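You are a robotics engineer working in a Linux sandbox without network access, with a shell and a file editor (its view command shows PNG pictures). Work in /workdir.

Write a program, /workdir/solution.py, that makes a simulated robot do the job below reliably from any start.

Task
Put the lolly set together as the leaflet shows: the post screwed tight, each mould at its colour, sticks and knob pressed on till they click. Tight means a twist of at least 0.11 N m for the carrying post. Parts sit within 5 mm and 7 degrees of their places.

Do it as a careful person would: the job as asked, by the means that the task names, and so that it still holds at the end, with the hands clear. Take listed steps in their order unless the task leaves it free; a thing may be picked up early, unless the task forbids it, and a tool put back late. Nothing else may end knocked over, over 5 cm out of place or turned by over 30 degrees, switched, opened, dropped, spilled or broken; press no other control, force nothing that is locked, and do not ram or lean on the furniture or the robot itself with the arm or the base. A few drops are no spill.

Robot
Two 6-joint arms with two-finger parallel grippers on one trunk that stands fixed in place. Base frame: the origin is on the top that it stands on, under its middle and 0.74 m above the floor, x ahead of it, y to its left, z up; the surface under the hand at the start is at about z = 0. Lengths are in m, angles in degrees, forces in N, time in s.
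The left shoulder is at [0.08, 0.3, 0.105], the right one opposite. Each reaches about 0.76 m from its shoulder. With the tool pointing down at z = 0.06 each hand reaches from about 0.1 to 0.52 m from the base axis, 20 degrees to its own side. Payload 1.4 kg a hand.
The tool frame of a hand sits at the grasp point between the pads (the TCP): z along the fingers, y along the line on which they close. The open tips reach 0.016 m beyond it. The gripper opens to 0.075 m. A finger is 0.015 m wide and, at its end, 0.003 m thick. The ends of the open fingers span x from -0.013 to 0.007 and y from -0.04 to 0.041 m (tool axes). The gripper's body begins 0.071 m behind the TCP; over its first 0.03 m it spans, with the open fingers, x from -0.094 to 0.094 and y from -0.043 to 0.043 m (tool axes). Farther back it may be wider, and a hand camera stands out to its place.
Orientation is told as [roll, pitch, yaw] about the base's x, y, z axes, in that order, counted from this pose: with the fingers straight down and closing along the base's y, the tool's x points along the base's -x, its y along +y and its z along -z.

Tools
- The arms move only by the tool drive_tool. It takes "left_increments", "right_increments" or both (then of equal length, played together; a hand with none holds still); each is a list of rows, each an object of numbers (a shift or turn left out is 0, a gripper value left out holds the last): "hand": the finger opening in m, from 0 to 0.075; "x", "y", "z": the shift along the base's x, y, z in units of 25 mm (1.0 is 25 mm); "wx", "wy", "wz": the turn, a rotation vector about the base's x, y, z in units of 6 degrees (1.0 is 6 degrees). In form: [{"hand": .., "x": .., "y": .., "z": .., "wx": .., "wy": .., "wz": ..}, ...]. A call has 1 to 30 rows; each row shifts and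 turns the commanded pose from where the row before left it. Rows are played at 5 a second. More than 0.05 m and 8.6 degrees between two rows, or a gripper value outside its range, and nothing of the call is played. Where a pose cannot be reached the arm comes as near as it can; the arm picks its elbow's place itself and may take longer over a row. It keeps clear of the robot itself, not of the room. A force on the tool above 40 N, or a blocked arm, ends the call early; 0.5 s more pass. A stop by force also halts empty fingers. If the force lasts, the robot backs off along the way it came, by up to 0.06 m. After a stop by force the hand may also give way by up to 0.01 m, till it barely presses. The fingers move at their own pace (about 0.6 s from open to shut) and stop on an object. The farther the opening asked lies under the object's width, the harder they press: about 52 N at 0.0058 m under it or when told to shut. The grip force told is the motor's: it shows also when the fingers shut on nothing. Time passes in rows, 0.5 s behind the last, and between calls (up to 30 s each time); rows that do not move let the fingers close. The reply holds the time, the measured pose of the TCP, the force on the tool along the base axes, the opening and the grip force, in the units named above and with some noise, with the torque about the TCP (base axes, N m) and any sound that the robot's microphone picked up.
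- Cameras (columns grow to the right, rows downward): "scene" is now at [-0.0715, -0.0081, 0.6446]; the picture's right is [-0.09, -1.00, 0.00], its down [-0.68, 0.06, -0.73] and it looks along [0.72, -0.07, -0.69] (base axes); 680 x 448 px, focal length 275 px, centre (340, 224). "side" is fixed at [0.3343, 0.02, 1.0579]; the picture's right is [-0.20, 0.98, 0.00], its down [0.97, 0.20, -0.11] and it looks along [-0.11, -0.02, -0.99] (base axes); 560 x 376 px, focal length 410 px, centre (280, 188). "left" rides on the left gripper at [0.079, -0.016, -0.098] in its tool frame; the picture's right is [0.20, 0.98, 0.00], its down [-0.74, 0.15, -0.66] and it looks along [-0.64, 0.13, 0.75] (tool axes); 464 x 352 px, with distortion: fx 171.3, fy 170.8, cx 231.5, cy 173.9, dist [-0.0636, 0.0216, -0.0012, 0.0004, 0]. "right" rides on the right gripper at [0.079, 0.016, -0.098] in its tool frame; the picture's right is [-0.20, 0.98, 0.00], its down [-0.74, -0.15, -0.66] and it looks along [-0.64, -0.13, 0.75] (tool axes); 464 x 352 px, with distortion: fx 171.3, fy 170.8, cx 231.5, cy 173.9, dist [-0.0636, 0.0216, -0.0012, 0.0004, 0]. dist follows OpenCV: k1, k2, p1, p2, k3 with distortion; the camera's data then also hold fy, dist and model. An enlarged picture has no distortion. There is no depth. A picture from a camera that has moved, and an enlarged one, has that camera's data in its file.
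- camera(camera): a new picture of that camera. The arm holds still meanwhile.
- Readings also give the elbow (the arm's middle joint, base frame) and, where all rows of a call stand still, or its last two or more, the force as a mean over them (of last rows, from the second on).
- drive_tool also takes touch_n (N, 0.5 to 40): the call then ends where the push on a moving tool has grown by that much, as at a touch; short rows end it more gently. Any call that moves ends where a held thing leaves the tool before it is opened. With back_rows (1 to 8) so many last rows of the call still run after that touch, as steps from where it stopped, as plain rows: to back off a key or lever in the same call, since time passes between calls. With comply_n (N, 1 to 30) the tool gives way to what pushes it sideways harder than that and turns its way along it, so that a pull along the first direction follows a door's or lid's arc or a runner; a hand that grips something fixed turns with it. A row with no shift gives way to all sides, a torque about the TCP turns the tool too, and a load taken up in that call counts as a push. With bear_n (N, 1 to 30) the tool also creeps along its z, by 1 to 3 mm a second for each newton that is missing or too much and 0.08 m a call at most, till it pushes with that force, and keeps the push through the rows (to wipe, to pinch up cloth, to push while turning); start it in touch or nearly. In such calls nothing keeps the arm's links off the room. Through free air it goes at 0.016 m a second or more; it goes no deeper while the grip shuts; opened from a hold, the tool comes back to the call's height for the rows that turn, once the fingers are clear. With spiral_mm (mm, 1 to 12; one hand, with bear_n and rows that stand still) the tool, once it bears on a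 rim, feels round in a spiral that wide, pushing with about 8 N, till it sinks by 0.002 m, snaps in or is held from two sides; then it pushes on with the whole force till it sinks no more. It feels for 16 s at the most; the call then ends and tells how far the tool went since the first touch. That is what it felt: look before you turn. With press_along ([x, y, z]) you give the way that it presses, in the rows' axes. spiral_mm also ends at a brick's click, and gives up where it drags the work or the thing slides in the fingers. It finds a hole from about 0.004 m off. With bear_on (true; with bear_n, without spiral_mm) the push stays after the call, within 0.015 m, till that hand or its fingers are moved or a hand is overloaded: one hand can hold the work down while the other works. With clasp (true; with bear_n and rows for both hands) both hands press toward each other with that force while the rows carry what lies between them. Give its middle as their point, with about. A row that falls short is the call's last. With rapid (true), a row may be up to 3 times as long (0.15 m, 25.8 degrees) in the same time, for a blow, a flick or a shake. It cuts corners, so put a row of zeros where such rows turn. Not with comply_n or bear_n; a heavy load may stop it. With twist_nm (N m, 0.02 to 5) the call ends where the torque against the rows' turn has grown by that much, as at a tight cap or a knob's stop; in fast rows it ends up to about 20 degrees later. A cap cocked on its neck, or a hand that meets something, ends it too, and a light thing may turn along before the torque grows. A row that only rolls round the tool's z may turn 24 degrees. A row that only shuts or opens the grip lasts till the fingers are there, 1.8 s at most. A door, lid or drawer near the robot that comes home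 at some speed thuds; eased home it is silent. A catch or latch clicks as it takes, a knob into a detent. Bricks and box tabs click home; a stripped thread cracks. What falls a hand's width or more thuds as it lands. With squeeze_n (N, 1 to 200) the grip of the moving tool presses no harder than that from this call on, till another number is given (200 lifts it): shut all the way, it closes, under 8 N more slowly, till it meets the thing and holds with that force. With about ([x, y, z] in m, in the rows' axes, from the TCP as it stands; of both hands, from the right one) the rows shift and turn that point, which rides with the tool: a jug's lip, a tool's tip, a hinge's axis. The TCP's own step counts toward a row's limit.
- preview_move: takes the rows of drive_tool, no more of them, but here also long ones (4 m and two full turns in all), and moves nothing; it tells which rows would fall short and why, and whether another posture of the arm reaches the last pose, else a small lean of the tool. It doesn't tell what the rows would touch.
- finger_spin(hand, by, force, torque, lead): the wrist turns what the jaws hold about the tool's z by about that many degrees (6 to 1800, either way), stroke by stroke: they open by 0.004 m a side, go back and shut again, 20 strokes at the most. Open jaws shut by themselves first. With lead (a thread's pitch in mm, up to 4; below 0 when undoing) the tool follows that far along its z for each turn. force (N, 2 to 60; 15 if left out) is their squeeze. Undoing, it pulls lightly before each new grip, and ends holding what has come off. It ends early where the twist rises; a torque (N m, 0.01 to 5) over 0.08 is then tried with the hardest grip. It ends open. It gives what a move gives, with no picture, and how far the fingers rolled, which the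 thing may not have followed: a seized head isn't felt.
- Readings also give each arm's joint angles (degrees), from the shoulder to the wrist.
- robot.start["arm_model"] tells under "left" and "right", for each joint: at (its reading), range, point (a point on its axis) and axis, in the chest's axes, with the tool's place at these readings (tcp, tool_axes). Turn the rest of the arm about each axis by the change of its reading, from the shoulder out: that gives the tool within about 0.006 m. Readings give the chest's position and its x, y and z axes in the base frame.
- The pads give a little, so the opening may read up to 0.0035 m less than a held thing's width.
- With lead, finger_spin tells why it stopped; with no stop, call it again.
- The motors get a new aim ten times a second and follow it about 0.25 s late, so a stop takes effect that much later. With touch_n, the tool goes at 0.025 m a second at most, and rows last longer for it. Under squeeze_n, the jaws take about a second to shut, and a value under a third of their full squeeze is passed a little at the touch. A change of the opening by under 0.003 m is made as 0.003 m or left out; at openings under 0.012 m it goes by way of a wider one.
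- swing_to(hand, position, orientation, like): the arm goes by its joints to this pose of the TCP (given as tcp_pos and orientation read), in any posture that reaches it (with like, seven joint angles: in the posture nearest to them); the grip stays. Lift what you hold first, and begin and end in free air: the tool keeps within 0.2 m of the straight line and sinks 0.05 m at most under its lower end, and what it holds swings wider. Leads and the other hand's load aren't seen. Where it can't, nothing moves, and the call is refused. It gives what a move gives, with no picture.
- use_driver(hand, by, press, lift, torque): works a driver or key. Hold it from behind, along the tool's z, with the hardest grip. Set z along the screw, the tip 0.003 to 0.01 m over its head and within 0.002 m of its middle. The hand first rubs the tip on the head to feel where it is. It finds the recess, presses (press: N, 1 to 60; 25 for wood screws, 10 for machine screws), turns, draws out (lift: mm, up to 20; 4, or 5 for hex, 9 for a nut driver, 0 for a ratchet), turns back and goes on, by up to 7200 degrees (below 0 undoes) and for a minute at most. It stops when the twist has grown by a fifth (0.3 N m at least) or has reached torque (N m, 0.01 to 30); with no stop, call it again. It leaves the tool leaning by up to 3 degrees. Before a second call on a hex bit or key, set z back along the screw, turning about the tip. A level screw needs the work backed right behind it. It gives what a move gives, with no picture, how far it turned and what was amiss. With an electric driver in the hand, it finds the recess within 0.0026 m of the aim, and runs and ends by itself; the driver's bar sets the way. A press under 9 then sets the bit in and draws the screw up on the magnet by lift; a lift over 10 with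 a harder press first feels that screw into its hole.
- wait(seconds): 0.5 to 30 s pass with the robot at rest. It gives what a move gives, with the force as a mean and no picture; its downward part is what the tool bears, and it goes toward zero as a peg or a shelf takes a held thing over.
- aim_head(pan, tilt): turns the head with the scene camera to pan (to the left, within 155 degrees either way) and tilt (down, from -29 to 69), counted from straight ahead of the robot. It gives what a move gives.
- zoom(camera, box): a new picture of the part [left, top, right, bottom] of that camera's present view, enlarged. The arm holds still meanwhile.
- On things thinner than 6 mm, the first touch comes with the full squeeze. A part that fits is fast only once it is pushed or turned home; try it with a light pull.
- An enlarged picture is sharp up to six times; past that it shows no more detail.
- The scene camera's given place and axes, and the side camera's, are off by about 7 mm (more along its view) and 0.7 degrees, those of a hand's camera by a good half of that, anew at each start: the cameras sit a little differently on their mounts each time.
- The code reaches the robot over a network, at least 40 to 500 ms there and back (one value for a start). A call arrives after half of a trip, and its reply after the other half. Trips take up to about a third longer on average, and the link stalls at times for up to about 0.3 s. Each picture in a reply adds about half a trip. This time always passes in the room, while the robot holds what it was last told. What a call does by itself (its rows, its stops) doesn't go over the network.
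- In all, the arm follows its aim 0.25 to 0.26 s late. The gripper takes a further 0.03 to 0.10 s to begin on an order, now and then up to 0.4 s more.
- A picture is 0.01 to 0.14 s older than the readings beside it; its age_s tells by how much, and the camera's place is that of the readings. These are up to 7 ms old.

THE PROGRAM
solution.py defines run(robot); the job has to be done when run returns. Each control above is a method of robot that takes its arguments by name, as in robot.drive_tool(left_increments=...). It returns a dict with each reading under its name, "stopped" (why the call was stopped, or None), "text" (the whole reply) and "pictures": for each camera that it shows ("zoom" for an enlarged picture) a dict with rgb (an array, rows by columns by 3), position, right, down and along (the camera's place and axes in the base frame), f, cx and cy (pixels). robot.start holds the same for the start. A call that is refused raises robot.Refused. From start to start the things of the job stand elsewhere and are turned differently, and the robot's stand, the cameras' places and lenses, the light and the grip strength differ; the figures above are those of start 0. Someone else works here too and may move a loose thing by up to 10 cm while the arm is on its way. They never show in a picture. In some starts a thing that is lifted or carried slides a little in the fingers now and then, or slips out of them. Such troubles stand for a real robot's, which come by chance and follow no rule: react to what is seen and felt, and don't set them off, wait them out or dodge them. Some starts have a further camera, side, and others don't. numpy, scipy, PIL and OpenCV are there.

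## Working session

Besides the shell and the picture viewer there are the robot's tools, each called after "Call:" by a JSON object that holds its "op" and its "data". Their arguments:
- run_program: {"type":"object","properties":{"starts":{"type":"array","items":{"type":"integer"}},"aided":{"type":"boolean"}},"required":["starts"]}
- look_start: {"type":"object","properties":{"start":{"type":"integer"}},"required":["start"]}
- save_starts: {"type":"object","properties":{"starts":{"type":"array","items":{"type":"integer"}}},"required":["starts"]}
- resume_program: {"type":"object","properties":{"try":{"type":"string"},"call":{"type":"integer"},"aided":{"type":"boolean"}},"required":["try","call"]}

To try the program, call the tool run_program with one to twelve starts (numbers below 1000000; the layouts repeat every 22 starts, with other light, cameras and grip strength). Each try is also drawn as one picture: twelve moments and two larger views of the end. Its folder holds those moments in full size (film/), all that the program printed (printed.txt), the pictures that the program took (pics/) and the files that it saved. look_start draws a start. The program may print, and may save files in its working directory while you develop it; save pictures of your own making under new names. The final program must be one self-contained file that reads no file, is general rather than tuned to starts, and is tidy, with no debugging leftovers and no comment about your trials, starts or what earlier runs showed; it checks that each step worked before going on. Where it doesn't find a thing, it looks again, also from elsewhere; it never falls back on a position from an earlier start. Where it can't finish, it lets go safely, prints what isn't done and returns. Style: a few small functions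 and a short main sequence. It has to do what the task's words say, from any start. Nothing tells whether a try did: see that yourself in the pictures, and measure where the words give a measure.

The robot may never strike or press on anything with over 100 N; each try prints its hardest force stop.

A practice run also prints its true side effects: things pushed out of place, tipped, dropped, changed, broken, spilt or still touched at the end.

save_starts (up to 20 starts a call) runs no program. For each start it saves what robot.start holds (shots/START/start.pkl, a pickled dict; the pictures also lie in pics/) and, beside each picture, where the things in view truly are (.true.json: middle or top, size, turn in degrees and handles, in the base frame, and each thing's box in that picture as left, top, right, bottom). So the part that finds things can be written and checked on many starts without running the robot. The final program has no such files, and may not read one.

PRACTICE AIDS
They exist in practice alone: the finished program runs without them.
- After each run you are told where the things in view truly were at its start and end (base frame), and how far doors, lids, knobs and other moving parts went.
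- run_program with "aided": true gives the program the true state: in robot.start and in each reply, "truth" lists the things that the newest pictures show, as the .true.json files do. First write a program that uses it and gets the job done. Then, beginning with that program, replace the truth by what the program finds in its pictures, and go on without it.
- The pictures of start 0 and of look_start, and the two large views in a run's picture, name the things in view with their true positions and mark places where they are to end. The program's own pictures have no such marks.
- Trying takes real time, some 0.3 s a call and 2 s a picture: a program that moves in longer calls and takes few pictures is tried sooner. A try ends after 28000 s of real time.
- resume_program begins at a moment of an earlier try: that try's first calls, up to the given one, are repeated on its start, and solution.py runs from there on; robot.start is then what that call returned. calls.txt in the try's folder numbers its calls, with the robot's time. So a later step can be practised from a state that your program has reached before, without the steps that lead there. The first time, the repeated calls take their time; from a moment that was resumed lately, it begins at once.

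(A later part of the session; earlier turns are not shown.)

```bash
cd /workdir && wc -l src/*.py && cat build.sh && cat src/kin.py src/fit.py
```

```text
   189 src/arm.py
    85 src/calibrate.py
    95 src/cell.py
    38 src/devkit.py
    38 src/exp1.py
    33 src/exp10.py
    49 src/exp11.py
    25 src/exp12.py
    36 src/exp2.py
    34 src/exp3.py
    12 src/exp4.py
    14 src/exp5.py
    29 src/exp6.py
    27 src/exp7.py
    39 src/exp8.py
    15 src/exp9.py
    38 src/expbase.py
    66 src/expkit.py
   235 src/fit.py
    85 src/grips.py
   140 src/kin.py
   119 src/main.py
   251 src/plan.py
   103 src/room.py
   240 src/skills.py
   279 src/survey.py
    52 src/things.py
  2366 total
#!/bin/bash
# usage: build.sh exp6  -> library + dev kit + experiment
cd /workdir; cat src/kin.py src/fit.py src/things.py src/arm.py src/room.py src/grips.py src/cell.py src/survey.py src/calibrate.py src/plan.py src/skills.py $(for f in "$@"; do echo src/$f.py; done) > solution.py; python -m py_compile solution.py
import collections
import functools
import itertools

import cv2
import numpy as np
from scipy.optimize import least_squares
from scipy.sparse import coo_matrix
from scipy.sparse.csgraph import dijkstra
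from scipy.spatial import ConvexHull, cKDTree
from scipy.spatial.distance import cdist
from scipy.spatial.transform import Rotation

# ---------------------------------------------------------------- geometry

UP = np.array([0.0, 0.0, 1.0])


def unit(v):
    v = np.asarray(v, float)
    return v / np.maximum(np.linalg.norm(v, axis=-1, keepdims=True), 1e-12)


def rot(vector):
    """Rotation matrix of a rotation vector in radians."""
    return cv2.Rodrigues(np.asarray(vector, float))[0]


def rotvec(t):
    return Rotation.from_matrix(t[:3, :3]).as_rotvec()


def pose(position=(0, 0, 0), rotation=None):
    t = np.eye(4)
    t[:3, 3] = position
    if rotation is not None:
        t[:3, :3] = rotation[:3, :3]
    return t


def shift(x=0.0, y=0.0, z=0.0):
    return pose((x, y, z))


def raised(t, height):
    return shift(z=height) @ t


def turn(axis, degrees):
    i = "xyz".index(axis)
    j, k = (i + 1) % 3, (i + 2) % 3
    t, a = np.eye(4), np.radians(degrees)
    t[j, j] = t[k, k] = np.cos(a)
    t[k, j], t[j, k] = np.sin(a), -np.sin(a)
    return t


def inv(t):
    return pose(-t[:3, :3].T @ t[:3, 3], t[:3, :3].T)


def apply(t, points):
    return np.asarray(points, float) @ t[:3, :3].T + t[:3, 3]


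def step_between(a, b):
    """Shift (m) and turn (rad), along the base's axes, that take pose a to pose b."""
    return np.r_[b[:3, 3] - a[:3, 3], rotvec(b[:3, :3] @ a[:3, :3].T)]


def stepped(a, step):
    return pose(a[:3, 3] + step[:3], rot(step[3:]) @ a[:3, :3])


def yaw_of(t):
    return np.degrees(np.arctan2(t[1, 0], t[0, 0]))


def tilt_of(t):
    return np.degrees(np.arccos(np.clip(t[2, 2], -1, 1)))


def flat(t):
    """The pose on the table, upright, that is nearest to t."""
    return shift(*t[:2, 3]) @ turn("z", yaw_of(t))


def wrap(degrees, period=360):
    return (degrees + period / 2) % period - period / 2


DOWN = turn("y", 180)

# ---------------------------------------------------------------- arm model

UPPER_ARM, FOREARM, WRIST_DROP = 0.264, (0.245, 0.06), 0.074
SHOULDER = shift(0.02, 0, 0.105)
FLANGE = shift(-0.044, 0, -0.1663) @ DOWN
JOINT_RANGE = np.array([[-148, 148], [-88, 118], [24, 175], [-88, 88], [-88, 88], [-118, 118]], float)


def link_frames(base, q):
    """Frames of shoulder, elbow, wrist, wrist centre and tool at the joint angles q (degrees)."""
    shoulder = base @ turn("z", q[0]) @ SHOULDER @ turn("y", q[1])
    elbow = shoulder @ shift(z=UPPER_ARM) @ turn("y", q[2] - 90)
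    wrist = elbow @ shift(FOREARM[0], 0, FOREARM[1]) @ turn("y", q[3] - 90)
    centre = wrist @ shift(z=-WRIST_DROP) @ turn("x", -q[4])
    return shoulder, elbow, wrist, centre, centre @ turn("z", -q[5]) @ FLANGE


def forward(base, q):
    return link_frames(base, q)[-1]


def inverse(base, tool):
    """Joint angles for a pose of the tool; None where it lies beyond the arm's length."""
    centre = inv(base) @ tool @ inv(FLANGE)
    yaw = np.degrees(np.arctan2(centre[1, 3], centre[0, 3]))
    m = inv(SHOULDER) @ turn("z", -yaw) @ centre
    pitch = np.arctan2(m[0, 2], m[2, 2])
    x, z = m[0, 3] + WRIST_DROP * np.sin(pitch), m[2, 3] + WRIST_DROP * np.cos(pitch)
    fore = np.hypot(*FOREARM)
    c = (x * x + z * z - UPPER_ARM ** 2 - fore ** 2) / (2 * UPPER_ARM * fore)
    if abs(c) >= 1:
        return None
    bend = np.arccos(c)
    lean = np.arctan2(x, z) - np.arctan2(fore * np.sin(bend), UPPER_ARM + fore * c)
    elbow = bend + np.arctan2(FOREARM[1], FOREARM[0])
    angles = [lean, elbow, pitch + np.pi - lean - elbow, np.arcsin(m[1, 2]), -np.arctan2(m[1, 0], m[1, 1])]
    return np.r_[yaw, wrap(np.degrees(angles))]


def margin(q):
    """Degrees that the joints keep from their ends."""
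    return -90.0 if q is None else np.minimum(q - JOINT_RANGE[:, 0], JOINT_RANGE[:, 1] - q).min()


def read_pose(reply, side):
    r = Rotation.from_euler("xyz", reply[side + "_orientation"], degrees=True).as_matrix()
    return pose(reply[side + "_tcp_pos"], r @ DOWN[:3, :3])

# ---------------------------------------------------------------- shapes and how they are fitted to pictures


def box(x, y, z):
    return np.array([(a, b, c) for a in x for b in y for c in z], float)


def ring(radius, z, sides=24):
    a = 2 * np.pi * np.arange(sides) / sides
    return np.c_[radius * np.cos(a), radius * np.sin(a), np.full(sides, z)]


def oblong(length, width, z, corner=0.0, at=(0, 0)):
    """Outline, counter-clockwise, of a level rectangle with rounded corners."""
    points = []
    for k, (sx, sy) in enumerate([(1, 1), (-1, 1), (-1, -1), (1, -1)]):
        for a in np.linspace(0, np.pi / 2, 5 if corner else 1) + k * np.pi / 2:
            points.append((at[0] + sx * (length / 2 - corner) + corner * np.cos(a),
                           at[1] + sy * (width / 2 - corner) + corner * np.sin(a), z))
    return np.array(points)


def along(a, b, spacing):
    n = max(1, int(round(np.linalg.norm(b - a) / spacing)))
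    return a + (b - a) * ((np.arange(n) + 0.5) / n)[:, None]


def dotted(triangle, spacing):
    n = int(np.linalg.norm(triangle - np.roll(triangle, 1, 0), axis=1).max() / spacing) + 1
    i, j = np.triu_indices(n + 1)
    return np.c_[i, j - i, n - j] / n @ triangle


def thinned(points, spacing):
    return points[np.unique(np.round(points / spacing), axis=0, return_index=True)[1]]


class Shape:
    """A thing as convex pieces (mm), with the outlines of its bright top faces (holes run clockwise)."""

    def __init__(self, pieces, faces=(), spacing=3.0, silhouette=True):
        self.pieces = [np.vstack(p) / 1000 for p in pieces]
        self.planes, edges, skin = [], [], []
        for corners in self.pieces:
            hull = ConvexHull(corners)
            skin += [dotted(corners[triangle], spacing / 1500) for triangle in hull.simplices]
            self.planes.append(np.unique(hull.equations.round(7), axis=0))
            for i, neighbours in enumerate(hull.neighbors):
                for k, j in enumerate(neighbours):
                    n, m = hull.equations[i, :3], hull.equations[j, :3]
                    if j > i and n @ m < 0.99999:
                        a, b = corners[np.delete(hull.simplices[i], k)]
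                        edges += [(p, unit(b - a), n, m, n + m) for p in along(a, b, spacing / 1000)]
        self.skin = thinned(np.vstack(skin), max(spacing, 3) / 1000)
        edges = edges if silhouette else []
        self.drawn = np.zeros(len(edges), bool)
        for outline in faces:
            for a, b in zip(outline / 1000, np.roll(outline, -1, 0) / 1000):
                t = unit(b - a)
                edges += [(p, t, UP, -UP, np.cross(t, UP)) for p in along(a, b, spacing / 1000)]
        self.drawn = np.r_[self.drawn, np.ones(len(edges) - len(self.drawn), bool)]
        if edges:
            self.points, self.tangents, self.first, self.second, self.outward = map(np.array, zip(*edges))
        self.corners, self.tree = np.vstack(self.pieces), cKDTree(self.skin)
        self.low, self.high = self.corners.min(0), self.corners.max(0)
        self.centre = (self.low + self.high) / 2
        self.radius = np.linalg.norm(self.corners - self.centre, axis=1).max()

    def gap(self, points, most):
        """How near points in the shape's own frame come to its skin, up to the most that matters."""
        near = points[((points > self.low - most) & (points < self.high + most)).all(1)]
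        return min(most, self.tree.query(near, distance_upper_bound=most)[0].min()) if len(near) else most

    def distance(self, points):
        """How far points in the shape's own frame lie outside it, at the least."""
        return np.min([(points @ p[:, :3].T + p[:, 3]).max(1) for p in self.planes], axis=0)

    def hides(self, eye, points, grow):
        """Which points the shape, grown by so much, hides from the eye (all in its own frame)."""
        hidden = np.zeros(len(points), bool)
        for p in self.planes:
            start = p[:, :3] @ eye + p[:, 3] - grow
            rate = (points - eye) @ p[:, :3].T
            t = -start / np.where(np.abs(rate) < 1e-12, 1e-12, rate)
            enter = np.where(rate < 0, t, 0).max(1)
            hidden |= enter < np.where(rate >= 0, t, 1).min(1)
        return hidden


class View:
    """A picture without distortion, and the camera's frame in the base's."""

    def __init__(self, picture, frame, white=1.0):
        self.rgb = cv2.GaussianBlur((picture["rgb"] / white).astype(np.float32), (0, 0), 0.8)
        self.f, self.middle = picture["f"], np.array([picture["cx"], picture["cy"]]) - 0.5
        self.size = np.array(self.rgb.shape[1::-1])
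        self.frame = frame
        self.blockers = []
        self.maps = {}

    def project(self, points):
        p = apply(inv(self.frame), points)
        return p[..., :2] / np.maximum(p[..., 2:], 1e-3) * self.f + self.middle

    def rays(self, pixels):
        p = (np.asarray(pixels, float) - self.middle) / self.f
        return np.concatenate([p, np.ones_like(p[..., :1])], -1) @ self.frame[:3, :3].T

    def on_level(self, pixels, z):
        rays, eye = self.rays(pixels), self.frame[:3, 3]
        return eye + rays * (z - eye[2]) / np.minimum(rays[..., 2:], -1e-3)

    def likeness(self, colour):
        if colour not in self.maps:
            self.maps[colour] = likeness(self.rgb, colour).astype(np.float32)
        return self.maps[colour]


def sample(image, pixels):
    p = pixels.astype(np.float32)
    return cv2.remap(image, p[..., 0], p[..., 1], cv2.INTER_LINEAR, borderMode=cv2.BORDER_REPLICATE)


def visible_edges(view, shape, at):
    """Points of the shape's outline that the view shows: index, place, pixel and outward direction."""
    eye = apply(inv(at), view.frame[:3, 3])
    to_eye = eye - shape.points
    front, back = (shape.first * to_eye).sum(1) > 0, (shape.second * to_eye).sum(1) > 0
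    index = np.flatnonzero(np.where(shape.drawn, front, front != back))
    local = shape.points[index]
    points = apply(at, local)
    pixels = view.project(points)
    keep = ((pixels > 3) & (pixels < view.size - 4)).all(1)
    beside = local + unit(shape.outward[index]) * 2e-4
    behind = eye + (beside - eye) * np.where(shape.drawn[index], 0.995, 3.0)[:, None]
    keep &= ~shape.hides(eye, behind, 0.0)
    for other, place, grow in view.blockers:
        to_other = inv(place)
        keep &= ~other.hides(apply(to_other, view.frame[:3, 3]), apply(to_other, points), grow)
    index, points, pixels = index[keep], points[keep], pixels[keep]
    tangent = view.project(points + shape.tangents[index] @ at[:3, :3].T * 1e-3) - pixels
    outward = view.project(points + shape.outward[index] @ at[:3, :3].T * 1e-3) - pixels
    normals = unit(tangent[:, ::-1] * (1, -1))
    return index, points, pixels, normals * np.where((normals * outward).sum(1) < 0, -1, 1)[:, None]


def best_offset(view, colour, pixels, normals, reach):
    """The shift of the whole outline, in pixels, that lays it best on the edges of that colour."""
    stride = max(2.0, reach / 16)
    soft = cv2.GaussianBlur(view.likeness(colour) if colour else view.rgb, (0, 0), stride * 0.8)
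    grid = np.arange(-reach, reach + 1e-6, stride)
    offsets = np.stack(np.meshgrid(grid, grid), -1).reshape(-1, 1, 2)
    few = slice(None, None, max(1, len(pixels) // 200))
    p, n = pixels[few] + offsets, normals[few] * stride * 1.5
    fall = sample(soft, p - n) - sample(soft, p + n)
    score = np.clip(fall if colour else np.linalg.norm(fall, axis=2) / 100, -0.1, 0.4).mean(1)
    return offsets[np.argmax(score * (1 - 0.15 * (offsets[:, 0] ** 2).sum(1) / reach ** 2)), 0]


def nearest_edges(view, colour, pixels, normals, drawn, reach):
    """For each point of an outline, how far out the picture's edge lies, and how clear it is (0 to 1)."""
    s = np.arange(-int(reach) - 4, int(reach) + 5, dtype=float)
    line = pixels[:, None] + normals[:, None] * s[:, None]
    rgb = sample(view.rgb, line)
    slope = np.linalg.norm(rgb[:, 2:] - rgb[:, :-2], axis=2)
    a, b, c = slope[:, 2:-4], slope[:, 3:-3], slope[:, 4:-2]
    clear = np.clip(b / 14, 0, 1) * (b >= a) * (b > c)
    if colour:
        like, inner, outer = sample(view.likeness(colour), line), rgb[:, 1:-7].sum(2), rgb[:, 7:-1].sum(2)
        darker = np.clip(6 * (inner - outer) / (inner + 30), 0, 1) * (like[:, 2:-6] > 0.3)
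        clear *= np.maximum(darker * drawn[:, None], np.clip(2 * (like[:, 1:-7] - like[:, 7:-1]), 0, 1))
    else:
        clear *= b > 7
    s = s[4:-4]
    best = np.argmax(clear * np.sqrt(b) / (1 + (s / reach) ** 2), axis=1)
    a, b, c, clear = (v[np.arange(len(best)), best] for v in (a, b, c, clear))
    return s[best] + np.clip(0.5 * (c - a) / np.maximum(2 * b - a - c, 1e-3), -0.5, 0.5), clear


class Fit:
    """Where a thing is, how many points of its outline are in view, and how many of them were found."""

    def __init__(self, at, shown, count):
        self.at, self.shown, self.count, self.share = at, shown, count, count / max(shown, 1)

    def hidden(self):
        return self.shown < 25

    def merit(self):
        return self.count / (self.shown + 25)


def first_good(fits):
    """The first of the fits that is clearly good, or else the best one."""
    best = None
    for found in fits:
        best = found if best is None or found.merit() > best.merit() + 0.07 else best
        if best.share > 0.75:
            break
    return best


def fit(views, shape, colour, guess, slack, pivot=None, search=0.0, reach=0.004):
    """Move the shape from its guessed pose till its outline lies on the edges that the views show.

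    Without a colour any edge counts. slack is how far the guess may be off (mm and degrees), along and about the
    axes of the frame pivot."""
    pivot = guess @ pose(shape.centre) if pivot is None else pivot
    held, moved = inv(pivot) @ guess, np.zeros(6)
    prior = np.diag(1 / np.r_[np.array(slack[:3]) / 1000, np.radians(slack[3:])] ** 2)
    rounds = ([None] if search else []) + list(np.geomspace(reach, 0.0007, 9))
    for wide in rounds:
        frame = pivot @ pose(moved[:3], rot(moved[3:]))
        matrix, vector, shown, count = prior.copy(), -prior @ moved, 0, 0
        for view in views:
            index, points, pixels, normals = visible_edges(view, shape, frame @ held)
            if len(index) < 4:
                continue
            scale = view.f / np.median(apply(inv(view.frame), points)[:, 2])
            if wide is None:
                miss = normals @ best_offset(view, colour, pixels, normals, search * scale)
                weight = np.full(len(miss), 0.02)
            else:
                span = max(2.5, wide * scale)
                miss, clear = nearest_edges(view, colour, pixels, normals, shape.drawn[index], span)
                weight = 0.25 * clear / (1 + (3 * miss / span) ** 2) ** 2 / max(1.0, span / 3)
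                shown, count = shown + len(miss), count + np.sum((clear > 0.2) & (np.abs(miss) < span * 0.6))
            axes = pivot[:3, :3].T
            moves = [np.tile(a, (len(points), 1)) for a in axes] + [np.cross(a, points - frame[:3, 3]) for a in axes]
            slopes = ((view.project(points + 1e-5 * np.array(moves)) - pixels) * normals).sum(2) / 1e-5
            matrix += (slopes * weight) @ slopes.T
            vector += (slopes * weight) @ miss
        moved += np.linalg.solve(matrix, vector)
    return Fit(pivot @ pose(moved[:3], rot(moved[3:])) @ held, shown, count)
```

```bash
cd /workdir && cat src/things.py src/arm.py
```

```text
# ---------------------------------------------------------------- the things of the job (mm) and the robot's body

COLUMN, ROW, DECK, POCKET_FLOOR, STUD_TOP = 72, 40, 34, 6, 46
POCKETS = {"red": (-COLUMN, ROW), "orange": (0, ROW), "yellow": (COLUMN, ROW),
           "green": (-COLUMN, -ROW), "blue": (0, -ROW), "purple": (COLUMN, -ROW)}
STAND = Shape([[box((-110, 110), (-70, 70), (0, DECK))]],
              [oblong(220, 140, DECK)] + [oblong(43, 24.7, DECK, at=p)[::-1] for p in POCKETS.values()]
              + [oblong(36, 8, DECK + 0.2, at=(x, y * 61 / ROW))[::-1] for x, y in POCKETS.values()],
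              spacing=4, silhouette=False)
MOULD = Shape([[oblong(39.5, 19.2, 0, 4.6), oblong(46.5, 26.9, 88, 7.2)]], [oblong(42.4, 22.7, 88, 6)[::-1]], spacing=2)
STICK = Shape([[oblong(23.6, 11.9, 1, 2.6), oblong(23.6, 11.9, 33.7, 2.6), oblong(17.2, 8.8, 39, 2.5)],
               [oblong(53, 34, 0, 9), oblong(53, 34, 3, 9)],
               [oblong(41, 21.5, 1, 6), oblong(41, 21.5, -4, 6), oblong(37, 18, -6.5, 5)],
               [oblong(11, 3.2, 0, 1), oblong(11, 3.2, -51.8, 1), oblong(6.2, 3.2, -56, 1)]], spacing=1.5)
POST = Shape([[ring(7.8, 0), ring(7.8, 95)], [ring(12.75, 94.4, 8), ring(12.75, 124.6, 8)],
              [ring(4.8, 124), ring(4.8, 134.4), ring(3.4, 135.8)]], spacing=2)
KNOB = Shape([[ring(17 * np.cos(a), 28 + 17 * np.sin(a), 20) for a in np.linspace(-1.4, 1.4, 11)],
              [ring(11.2, 0, 20), ring(11.2, 13.5, 20)]], spacing=1.5)
LOW_RACK = Shape([[box((-110, 110), (-70, 70), (0, 14))]], spacing=5)
TALL_RACK = Shape([[box((-110, 110), (-115, 25), (0, 64))], [box((-110, 110), (24, 115), (0, 34))]], spacing=5)
COUNTER = Shape([[box((50, 620), (-70, -12), (0, 180))], [box((50, 620), (-70, -50), (180, 450))]], spacing=6, silhouette=False)

# Hue, half the width of its band, and least saturation.
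HUES = {"red": (1, 13, 0.4), "orange": (25, 11, 0.5), "yellow": (45, 12, 0.5), "green": (127, 30, 0.38),
        "teal": (182, 20, 0.4), "blue": (217, 16, 0.42), "purple": (270, 28, 0.3)}


def likeness(rgb, colour):
    """How much each pixel of a white-balanced picture looks like the colour, from 0 to 1."""
    hue, saturation, value = cv2.split(cv2.cvtColor(rgb, cv2.COLOR_RGB2HSV))
    if colour == "white":
        low = rgb.min(2)
        return np.clip(low / np.percentile(low, 98), 0, 1) ** 2
    middle, width, least = HUES[colour]
    return (np.clip(2.5 - 2 * np.abs(wrap(hue - middle)) / width, 0, 1)
            * np.clip(0.5 + (saturation - least) / 0.2, 0, 1) * np.clip((value - 12) / 15, 0, 1))


def white_of(rgb):
    """The colour cast of a picture, from the brightest pixels that are not clipped."""
    pixels = rgb.reshape(-1, 3).astype(np.float32)
    pixels = pixels[pixels.max(1) < 250]
    white = pixels[pixels.min(1) >= np.percentile(pixels.min(1), 94)].mean(0)
    return white / white.mean()


SHAPES = {"stand": STAND, "post": POST, "knob": KNOB, "low rack": LOW_RACK, "tall rack": TALL_RACK, "counter": COUNTER}
COLOURS = {"stand": "white", "post": "teal", "knob": None, "low rack": None, "tall rack": None, "counter": None}
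for _colour in POCKETS:
    SHAPES[_colour + " mould"], SHAPES[_colour + " stick"] = MOULD, STICK
    COLOURS[_colour + " mould"] = COLOURS[_colour + " stick"] = _colour

# ---------------------------------------------------------------- an arm, its camera and its errors

PARK = np.array([12, -35, 100, 48, 0, 0], float)
GIVE = np.array([0.74, 0.74, 0.74, 5.9, 6.4, 6.2])  # degrees that each joint yields to a newton metre
SHAKE = np.array([1.0, 1.2, -1.2, 1.2, 1.0, 1.0])
# What the readings leave out, give or take: the joints' offsets and their flex under gravity, shift and turn of the
# hand's camera, shift and lean of the arm's foot (mm and degrees).
ERRORS = np.r_[0, 0, 0, 0, 0, 0, 0.04, 0.03, 0.3, -1.0, 0, 0, 0, 0, 0, 0, 0, 0, -1.5, 0, -0.6]
ERROR_SPREAD = np.r_[1, 1, 1, 4, 3, 3, 0.04, 0.06, 0.15, 0.3, 4, 4, 6, 0.4, 0.4, 0.4, 12, 10, 4, 0.3, 0.4]


class Trouble(Exception):
    """A step did not work out."""


def camera_frame(picture):
    return pose(picture["position"], np.array([picture["right"], picture["down"], picture["along"]]).T)


def bent(q, errors):
    """By how many degrees the joints truly differ from their readings q."""
    lean = np.radians(q[1:4].sum() - 180)
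    pitch = -1.37 * np.sin(lean)
    elbow = 4.57 * np.cos(np.radians(q[1] + q[2] - 103.8)) + pitch
    shoulder = 7.43 * np.sin(np.radians(q[1])) + elbow
    side = 0.5 * np.cos(lean) * np.sin(np.radians(q[4]))
    return errors[:6] + np.r_[0, errors[6:10] * (shoulder, elbow, pitch, side), 0]


def most_push(tool):
    """The hardest downward push (N) that the soft wrist gives with the tool in this attitude."""
    return min(34.0, 18 / GIVE[3] / (np.hypot(*tool[:2, :3] @ (0.044, 0, 0.24)) + 0.001))


def zoom_box(picture, frame, points, border=0.15):
    """The part of a camera's picture that shows the points."""
    size = np.array(picture["rgb"].shape[1::-1])
    p = apply(inv(frame), points)
    p = p[:, :2] / np.maximum(p[:, 2:], 0.02)
    p *= 1 - 0.05 * ("dist" in picture) * np.minimum((p ** 2).sum(1, keepdims=True), 2)
    p = p * picture["f"] + (picture["cx"], picture["cy"])
    half = size / 2 * np.clip((1 + 2 * border) * (np.ptp(p, axis=0) / size).max(), 1 / 6, 1)
    middle = np.clip((p.min(0) + p.max(0)) / 2, half, size - half)
    return [int(round(v)) for v in np.r_[middle - half, middle + half]]


class Arm:
    """One arm. Its poses are true ones: the errors of its readings are taken off."""

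    def __init__(self, robot, side):
        self.robot, self.side = robot, side
        self.base = shift(0.06, 0.3 if side == "left" else -0.3)
        self.reply, self.lens, self.push = robot.start, robot.start["pictures"][side], 0.0
        self.take_stock()
        self.mount = inv(self.order) @ camera_frame(self.lens)
        self.set_errors(ERRORS)
        self.white, self.calibrated, self.clicked, self.other = 1.0, False, False, None
        self.holds, self.held, self.span = None, None, 0.0
        self.park = PARK * (1 if side == "left" else -1, 1, 1, 1, 1, 1)

    def joints(self):
        return inverse(self.base, read_pose(self.reply, self.side))

    def width(self):
        return self.reply[self.side + "_width"]

    def set_errors(self, errors):
        self.errors = errors
        self.camera = self.mount @ pose(errors[10:13] / 1000, rot(np.radians(errors[13:16])))
        self.foot = self.base @ pose(errors[16:19] / 1000, rot(np.radians([errors[19], errors[20], 0])))

    def frames(self, q=None):
        q = self.joints() if q is None else q
        return link_frames(self.foot, q + bent(q, self.errors))

    def tool(self, q=None):
        return self.frames(q)[-1]

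    def eye(self, q=None):
        return self.tool(q) @ self.camera

    def solve(self, tool, least=2.0):
        """The readings at which the tool is truly at this pose; None where it cannot get."""
        true = inverse(self.foot, tool)
        if margin(true) < least:
            return None
        q = true - bent(true - bent(true, self.errors), self.errors)
        return q if margin(q) >= least else None

    def need(self, tool):
        q = self.solve(tool, 0.0)
        if q is None:
            raise Trouble("a pose is out of the %s arm's reach" % self.side)
        return q

    def levers(self, q):
        """How far the tool sinks, in metres a radian, as each joint turns."""
        return (forward(self.base, q)[2, 3] - np.array([forward(self.base, q + e)[2, 3] for e in np.eye(6) * 0.1])) / np.radians(0.1)

    def leaning(self, q, push):
        """The pose to order for the soft joints to stay at q while the tool pushes straight down with so many newtons."""
        return forward(self.base, q + push * self.levers(q) * GIVE if push else q)

    def take_stock(self):
        self.aim = self.joints()
        self.order = self.leaning(self.aim, self.push)

    def drive(self, rows, **options):
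        try:
            self.reply = self.robot.drive_tool(**{self.side + "_increments": rows}, **options)
        except self.robot.Refused as refusal:
            self.push = 0.0
            self.take_stock()
            raise Trouble("the %s arm refused a move: %s" % (self.side, refusal))
        self.clicked |= any(word in self.reply.get("heard", "") for word in ("click", "snap"))
        if self.reply["stopped"] or any("out of reach" in key for key in self.reply):
            self.push = 0.0
            self.take_stock()
            raise Trouble("the %s arm was held up: %s" % (self.side, self.reply["stopped"] or "out of reach"))

    def play(self, postures, push=None):
        """Run through joint postures, one a row, while the downward push changes to a new value, or through several."""
        rows, stages = [], np.r_[self.push, self.push if push is None else push]
        pushes = np.interp(np.linspace(0, len(stages) - 1, len(postures) + 1)[1:], range(len(stages)), stages)
        for self.aim, self.push in zip(postures, pushes):
            step = step_between(self.order, self.leaning(self.aim, self.push))
            parts = int(max(np.linalg.norm(step[:3]) / 0.045, np.linalg.norm(step[3:]) / 0.14)) + 1
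            values = np.r_[step[:3] / 0.025, np.degrees(step[3:]) / 6] / parts
            rows += [dict(zip(("x", "y", "z", "wx", "wy", "wz"), values.tolist()))] * parts
            self.order = stepped(self.order, step)
        for first in range(0, len(rows), 30):
            self.drive(rows[first:first + 30])

    def swing(self, goal):
        """Go by the joints to a posture, starting and ending gently."""
        start = self.aim
        far = np.linalg.norm(self.tool(goal)[:3, 3] - self.tool(start)[:3, 3])
        rows = int(max(np.abs(goal - start).max() / 4, far / 0.02)) + 2
        self.play([start + (goal - start) * (1 - np.cos(np.pi * k / rows)) / 2 for k in range(1, rows + 1)])

    def follow(self, tools, pace=0.005, shake=0.0, push=None):
        """Go straight from pose to pose, so many metres a row. Shaking frees the joints from their friction."""
        line = []
        for start, end in zip([self.tool(self.aim)] + tools, tools):
            step = step_between(start, end)
            rows = int(max(np.linalg.norm(step[:3]), 0.15 * np.linalg.norm(step[3:])) / pace) + 1
            line += [self.need(stepped(start, step * k / rows)) for k in range(1, rows + 1)]
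        sizes = np.r_[np.ones(len(line)), np.linspace(0.9, 0.3, 6), 0] * shake if shake else np.zeros(len(line))
        self.play([line[min(k, len(line) - 1)] + SHAKE * size * (-1) ** k for k, size in enumerate(sizes)], push)

    def slide(self, tool, **manner):
        self.follow([tool], **manner)

    def press(self, tool, force):
        """Push straight down at a pose, and ease off in the same call, before the strained arm counts as blocked."""
        q = self.need(tool)
        self.play([q + SHAKE * 0.5 * (-1) ** k for k in range(19)] + [q], [0.7 * force, force, force, 0.7 * force, 7])

    def above(self, tool):
        return self.tool()[2, 3] - tool[2, 3]

    def miss(self, tool):
        step = step_between(self.tool(), tool)
        return np.linalg.norm(step[:3]) + 0.05 * np.linalg.norm(step[3:])

    def settle(self, tool, within=0.0012):
        """Come to rest at a pose in free air, as closely as the joints' friction lets the arm."""
        goal = self.need(tool)
        for _ in range(4):
            self.play([goal + SHAKE * size * (-1) ** k for k, size in enumerate(np.r_[np.linspace(1, 0.2, 10), 0])])
            self.take_stock()
            if self.miss(tool) < within:
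                break

    def grip(self, opening):
        opening = float(np.clip(opening, 0, 0.075))
        if abs(opening - self.width()) > 0.003:
            self.drive([{"hand": opening}] + [{}] * 2)

    def snap(self, points, border=0.15):
        """An enlarged picture of the points, and the joint readings at which it was taken."""
        box_ = zoom_box(self.lens, self.eye(), points, border)
        picture = self.robot.zoom(camera=self.side, box=box_)["pictures"]["zoom"]
        return picture, inverse(self.base, camera_frame(picture) @ inv(self.mount))

    def look(self, points, border=0.15):
        picture, q = self.snap(points, border)
        return View(picture, self.eye(q), self.white)
```

```bash
cd /workdir && cat src/room.py src/grips.py src/cell.py
```

```text
# ---------------------------------------------------------------- keeping clear of things

FINGER = Shape([[box((-9, 7), (0, 2.5), (16,)), box((-22, 7), (0, 5), (0,))],
                [box((-22, 7), (0, 5), (0,)), box((-42, 8), (0, 14), (-24,)), box((-62, 9), (0, 20), (-40,)),
                 box((-62, 10), (0, 26), (-68,))],
                [box((-62,), (0, 14), (-40, -68)), box((-97,), (0, 14), (-53, -68))]], spacing=4)
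PALM = Shape([[box((-97, 10), (-43, 43), (-66, -96))], [box((-94, -70), (-25, 25), (-96, -108))],
              [ring(29, -96, 12) - (44, 0, 0), ring(29, -170, 12) - (44, 0, 0)]], spacing=9)
CAMERA = Shape([[box((68, 108), (-3, 35), (-93, -133))], [box((-15,), (-6, 6), (-108, -122)), box((80,), (8, 22), (-106, -120))]],
               spacing=7)
FOOT = Shape([[ring(55, 0, 16), ring(55, 145, 16)], [box((-36, 36), (-100, 100), (0, 6))]], spacing=7)
POLE = Shape([[ring(58, 0, 16), ring(58, 30, 16), ring(45, 500, 16)]], spacing=12)
LEAFLET = Shape([[box((505, 515), (-400, 400), (0, 330))]], spacing=12)
LINK = Shape([[ring(50 * np.cos(a), 50 * np.sin(a), 10) for a in np.linspace(-1.3, 1.3, 5)]], spacing=12)
MIRROR = np.diag([1.0, -1.0, 1.0, 1.0])


def hand_parts(side, opening):
    """The gripper as shapes with their places in the tool's frame."""
    jaw = shift(y=opening / 2)
    return [(FINGER, jaw), (FINGER, MIRROR @ jaw), (PALM, np.eye(4)), (CAMERA, MIRROR if side == "left" else np.eye(4))]


def hand_points(side, opening):
    return np.vstack([apply(at, shape.skin) for shape, at in hand_parts(side, opening)])


def bones(arm, q=None):
    """Points along the middle of upper arm, forearm and wrist."""
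    shoulder, elbow, wrist, centre, _ = (f[:3, 3] for f in arm.frames(q))
    k = np.linspace(0, 1, 12)[:, None]
    return np.vstack([shoulder + (elbow - shoulder) * k, elbow + (wrist - elbow) * k, centre])


def arm_bodies(arm, q):
    """An arm in a posture, as shapes with their places."""
    tool = arm.tool(q)
    return ([(shape, tool @ at) for shape, at in hand_parts(arm.side, arm.width())]
            + [(LINK, pose(point)) for point in bones(arm, q)[::2]] + [(FOOT, arm.foot)])


class Room:
    """All that one arm has to keep clear of while the other is parked."""

    def __init__(self, arm, things, without=()):
        self.arm = arm
        bodies = [(FOOT, arm.foot), (POLE, np.eye(4)), (LEAFLET, np.eye(4))] + arm_bodies(arm.other, arm.other.park)
        bodies += [(SHAPES[name], at) for name, at in things.items() if name not in without]
        self.bodies = [(shape, inv(at)) for shape, at in bodies]
        boxes = [apply(at, shape.corners) for shape, at in bodies]
        self.lows, self.highs = np.array([b.min(0) for b in boxes]), np.array([b.max(0) for b in boxes])

    def gap(self, points, most, first=0):
        """How near the points come to the table or any body from the first on, up to the most that matters."""
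        low, high = points.min(0), points.max(0)
        most = min(most, low[2] + 0.002)
        for k in np.flatnonzero(((self.lows < high + most) & (self.highs > low - most)).all(1)):
            if k >= first and most > 0:
                most = self.bodies[k][0].gap(apply(self.bodies[k][1], points), most)
        return most

    def clearance(self, q, carried, most):
        """The same for the arm in a posture, with points that ride on its tool."""
        points, links = apply(self.arm.tool(q), carried), bones(self.arm, q)
        to_itself = cdist(points[::7], links[:19]).min() - 0.035
        return min(self.gap(points, most), self.gap(links[6:], most + 0.045, first=1) - 0.045, to_itself)

    def passable(self, a, b, carried, ends, wanted):
        """Whether the way by the joints from a to b keeps the wanted gap, or nearly that of the end it is close to."""
        count = int(np.abs(b - a).max() / 1.5) + 2
        for k in np.random.default_rng(0).permutation(count):
            q = a + (b - a) * k / (count - 1)
            least = min([wanted] + [gap - 0.002 + 0.0007 * np.abs(q - end).max() for end, gap in ends])
            if self.clearance(q, carried, wanted) < least:
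                return False
        return True

    def route(self, goal, carried, wanted):
        """Postures that lead from the present one to the goal, by way of others tried at random."""
        arm, random = self.arm, np.random.default_rng(0)
        ends = [(q, self.clearance(q, carried, wanted)) for q in (arm.aim, goal)]
        if self.passable(arm.aim, goal, carried, ends, wanted):
            return [goal]
        trees = [[[arm.aim]], [[goal]]]
        for attempt in range(600):
            a, b = (tree[random.integers(len(tree))][-1] for tree in trees)
            wide = min(1.0, 0.3 + attempt / 40)
            step = wide * random.normal((0, 0, 0.09, 0, 0, 0), (0.06, 0.06, 0.04, 0.3, 0.3, 0.3))
            via = arm.solve(stepped(arm.tool(a + (b - a) * random.choice([0, 0.5, 1])), step))
            if via is None or self.clearance(via, carried, wanted) < wanted:
                continue
            ways = [next((way + [via] for way in sorted(tree, key=lambda way: np.abs(way[-1] - via).max() + 30 * len(way))[:4]
                          if self.passable(way[-1], via, carried, ends, wanted)), None) for tree in trees]
            if ways[0] and ways[1]:
                return ways[0][1:] + ways[1][-2::-1]
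            for tree, way in zip(trees, ways):
                tree += [way] if way else []
        raise Trouble("there is no free way for the %s arm" % arm.side)

    def travel(self, goal, carried, wanted=0.02):
        for q in self.route(goal, carried, wanted):
            self.arm.swing(q)

# ---------------------------------------------------------------- how the parts are held and where they belong

PLAY = 0.016  # how much wider than a part the fingers stand when they come and go


class Grip:
    """A way to hold a part: the tool's poses in the part's frame that its symmetry makes alike."""

    def __init__(self, tool, copies, width, cost):
        self.tools = [turn("z", 360 * k / copies) @ tool for k in range(copies)]
        self.width, self.cost = width, cost


def grips_across(shape, copies, height, yaw, width, flattest=0):
    """The grips across a width of a part, at a height, for all tilts of the tool from the flattest on that clear it."""
    for tilt, back in itertools.product(range(-110, 111, 5), (0, 9)):
        tool = shift(z=height / 1000) @ turn("z", yaw) @ turn("y", -tilt) @ DOWN @ shift(x=0.002, z=-back / 1000)
        if (abs(tilt) >= flattest and (tilt % 10 == 0 or 0 < tilt < 90)
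                and shape.distance(apply(tool, hand_points("left", width / 1000 + 0.006)[::3])).min() > 0.002):
            yield Grip(tool, copies, width / 1000, abs(tilt - 20) / 30 + back / 4 + (yaw != 90) / 2)


def flange_grips():
    """Grips on a stick's flange and plug from their rim, to get it out of a corner."""
    for angle in range(-80, 91, 10):
        tools = [shift(z=-0.00175) @ turn("z", angle) @ turn("x", 90) @ turn("z", roll) @ shift(x=0.001, z=-back / 1000)
                 for roll in (0, 180) for back in range(22, 36)]
        for alike in (tools[:14], tools[14:]):
            tool = next(tool for tool in alike if STICK.distance(apply(tool, hand_points("left", 0.014))).min() > 0.0015)
            yield Grip(tool, 2, 0.0095, 9)


class Kind:
    """A kind of part (mm). It is lifted by so much to come free; entry is how far above its seat it meets its host, loose
    how high it may stand once it is in, and push the most that fastening it takes (N). It comes in the slots of a rack, and
    lies on the table turned about x and y."""

    def __init__(self, shape, copies, across, lift, entry, loose, push, rack, slots, lying):
        self.shape, self.copies, self.push = shape, copies, push
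        self.lift, self.entry, self.loose = lift / 1000, entry / 1000, loose / 1000
        self.rack, self.slots = rack, [pose(np.array(slot) / 1000) for slot in slots]
        turns = [turn("x", x) @ turn("y", y) for x, y in lying]
        self.rests = [raised(t, -apply(t, shape.corners)[:, 2].min()) for t in turns]
        self.grips = sorted((grip for way in across for grip in grips_across(shape, copies, *way)), key=lambda grip: grip.cost)

    def lift_at(self, at):
        return self.lift if tilt_of(at) < 30 else 0.04


KINDS = {
    "post": Kind(POST, copies=8, across=[(109, 22.5, 24)], lift=50, entry=12, loose=9, push=9,
                 rack="tall rack", slots=[(45, 78, 4)], lying=[(92.5, 0)]),
    "knob": Kind(KNOB, copies=16, across=[(28, 90, 34)], lift=35, entry=11, loose=8, push=26,
                 rack="tall rack", slots=[(-45, 78, 34)], lying=[(0, 0), (78, 0)]),
    "mould": Kind(MOULD, copies=2, across=[(78, 90, 46), (78, 0, 26.8), (45, 90, 43, 70)], lift=50, entry=28, loose=6, push=0,
                  rack="low rack", slots=itertools.product((-74, 0, 74), (-40, 40), [5]),
                  lying=[(0, 0), (87.8, 0), (0, 87.6), (180, 0)]),
    "stick": Kind(STICK, copies=2, across=[(26, 90, 23.6), (26, 0, 11.9), (16, 90, 23.6, 70), (-40, 90, 11, 70)],
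                  lift=72, entry=56, loose=45, push=16, rack="tall rack", slots=itertools.product((-74, 0, 74), (-85, -5), [64]),
                  lying=[(108, 0), (74.5, 0), (0, 115), (0, 68)])}
KINDS["stick"].grips += flange_grips()
# Each part's host and its seat there.
SEATS = {"post": ("stand", shift(z=DECK / 1000)), "knob": ("post", shift(z=0.1246))}
for _colour, _pocket in POCKETS.items():
    SEATS[_colour + " mould"] = ("stand", shift(_pocket[0] / 1000, _pocket[1] / 1000, POCKET_FLOOR / 1000))
    SEATS[_colour + " stick"] = (_colour + " mould", shift(z=0.088))
# The leaflet's steps.
STEPS = [["post"], ["knob"]] + [[colour + kind for colour in row] for row in (("yellow", "orange", "red"), ("purple", "blue", "green"))
                                for kind in (" mould", " stick")]
ORDER = sum(STEPS, [])


def kind_of(name):
    return KINDS[name.split()[-1]]


def seat_of(name, things):
    host, seat = SEATS[name]
    return things[host] @ seat


def seat_on_stand(name):
    host, seat = SEATS[name]
    return seat if host == "stand" else seat_on_stand(host) @ seat

# ---------------------------------------------------------------- what the robot knows


class Cell:
    """The robot, where the things are believed to be, which parts are in their seats, and which have been made fast."""

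    def __init__(self, robot):
        self.things, self.seated, self.fast, self.head = {}, [], set(), None
        self.tries, self.mishaps, self.random = collections.Counter(), 0, np.random.default_rng(0)
        self.arms = [Arm(robot, "left"), Arm(robot, "right")]
        self.arms[0].other, self.arms[1].other = self.arms[::-1]

    def room(self, arm, *without):
        return Room(arm, self.things, without + (arm.holds,))

    def holder(self, name):
        return next((arm for arm in self.arms if arm.holds == name), None)

    def with_stand_at(self, at):
        """The things' places if the stand is at a pose, with the parts on it squarely in their seats."""
        things = {**self.things, "stand": at}
        for name in self.seated:
            things[name] = at @ seat_on_stand(name)
            if name not in self.fast:
                things[name][2, 3] = self.things[name][2, 3]
        if "post" in self.seated:
            things["post"] = things["post"] @ turn("z", yaw_of(self.things["post"]) - yaw_of(self.things["stand"]))
        return things

    def place(self, name, at):
        self.things = self.with_stand_at(at) if name == "stand" else {**self.things, name: at}

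    def bodies(self, name, at):
        """What else there is, as shapes with their places, if a thing is at a pose."""
        things = self.with_stand_at(at) if name == "stand" else dict(self.things)
        things.update({arm.holds: arm.tool() @ arm.held for arm in self.arms if arm.holds})
        return ([(SHAPES[other], place) for other, place in things.items() if other != name]
                + [body for arm in self.arms for body in arm_bodies(arm, arm.joints())])

    def slots(self, name):
        """The free slots of a part's rack."""
        kind = kind_of(name)
        slots = [self.things[kind.rack] @ slot for slot in kind.slots if kind.rack in self.things]
        return [slot for slot in slots
                if all(apart(slot, at, kind.shape) > 0.03 for other, at in self.things.items() if other != name and other in SEATS)]

    def lift_of(self, name):
        """How far a part has to rise to come free."""
        at = self.things[name]
        return kind_of(name).lift_at(at) - ((at - seat_of(name, self.things))[2, 3] if name in self.seated else 0)

    def note_seated(self, name, fast):
        self.seated += [name] * (name not in self.seated)
        if fast and name not in self.fast:
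            self.fast.add(name)
            self.mishaps = 0

    def whim(self):
        """A random cost that grows with each further mishap on one part, so that other ways get tried."""
        return self.random.uniform(0, max(0, self.mishaps - 1))

    def forget(self, name):
        """Drop the place of a loose part, so that it will be searched for."""
        if name in SEATS and name not in self.seated:
            self.things.pop(name, None)

    def at_seat(self, name):
        """Whether a part stands in its seat, fast or not."""
        if SEATS[name][0] not in self.things:
            return False
        kind, off = kind_of(name), inv(seat_of(name, self.things)) @ self.things[name]
        if name in self.fast:
            return np.linalg.norm(off[:3, 3]) < 0.015
        return (np.hypot(*off[:2, 3]) < 0.007 and -0.006 < off[2, 3] < kind.loose and tilt_of(off) < 8
                and (kind.copies > 2 or abs(wrap(yaw_of(off), 180)) < 10))


def travel(cell, arm, q):
    """Bring the arm, with what it holds, to a posture, once the other is out of the way."""
    if np.abs(arm.other.aim - arm.other.park).max() > 3:
        travel_alone(cell, arm.other, arm.other.park)
    travel_alone(cell, arm, q)


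def travel_alone(cell, arm, q):
    points = hand_points(arm.side, arm.width())
    if arm.holds:
        points = np.vstack([points, apply(arm.held, SHAPES[arm.holds].skin)])
    cell.room(arm).travel(q, points)


def park(cell, arm):
    if np.abs(arm.aim - arm.park).max() > 3:
        travel_alone(cell, arm, arm.park)
```

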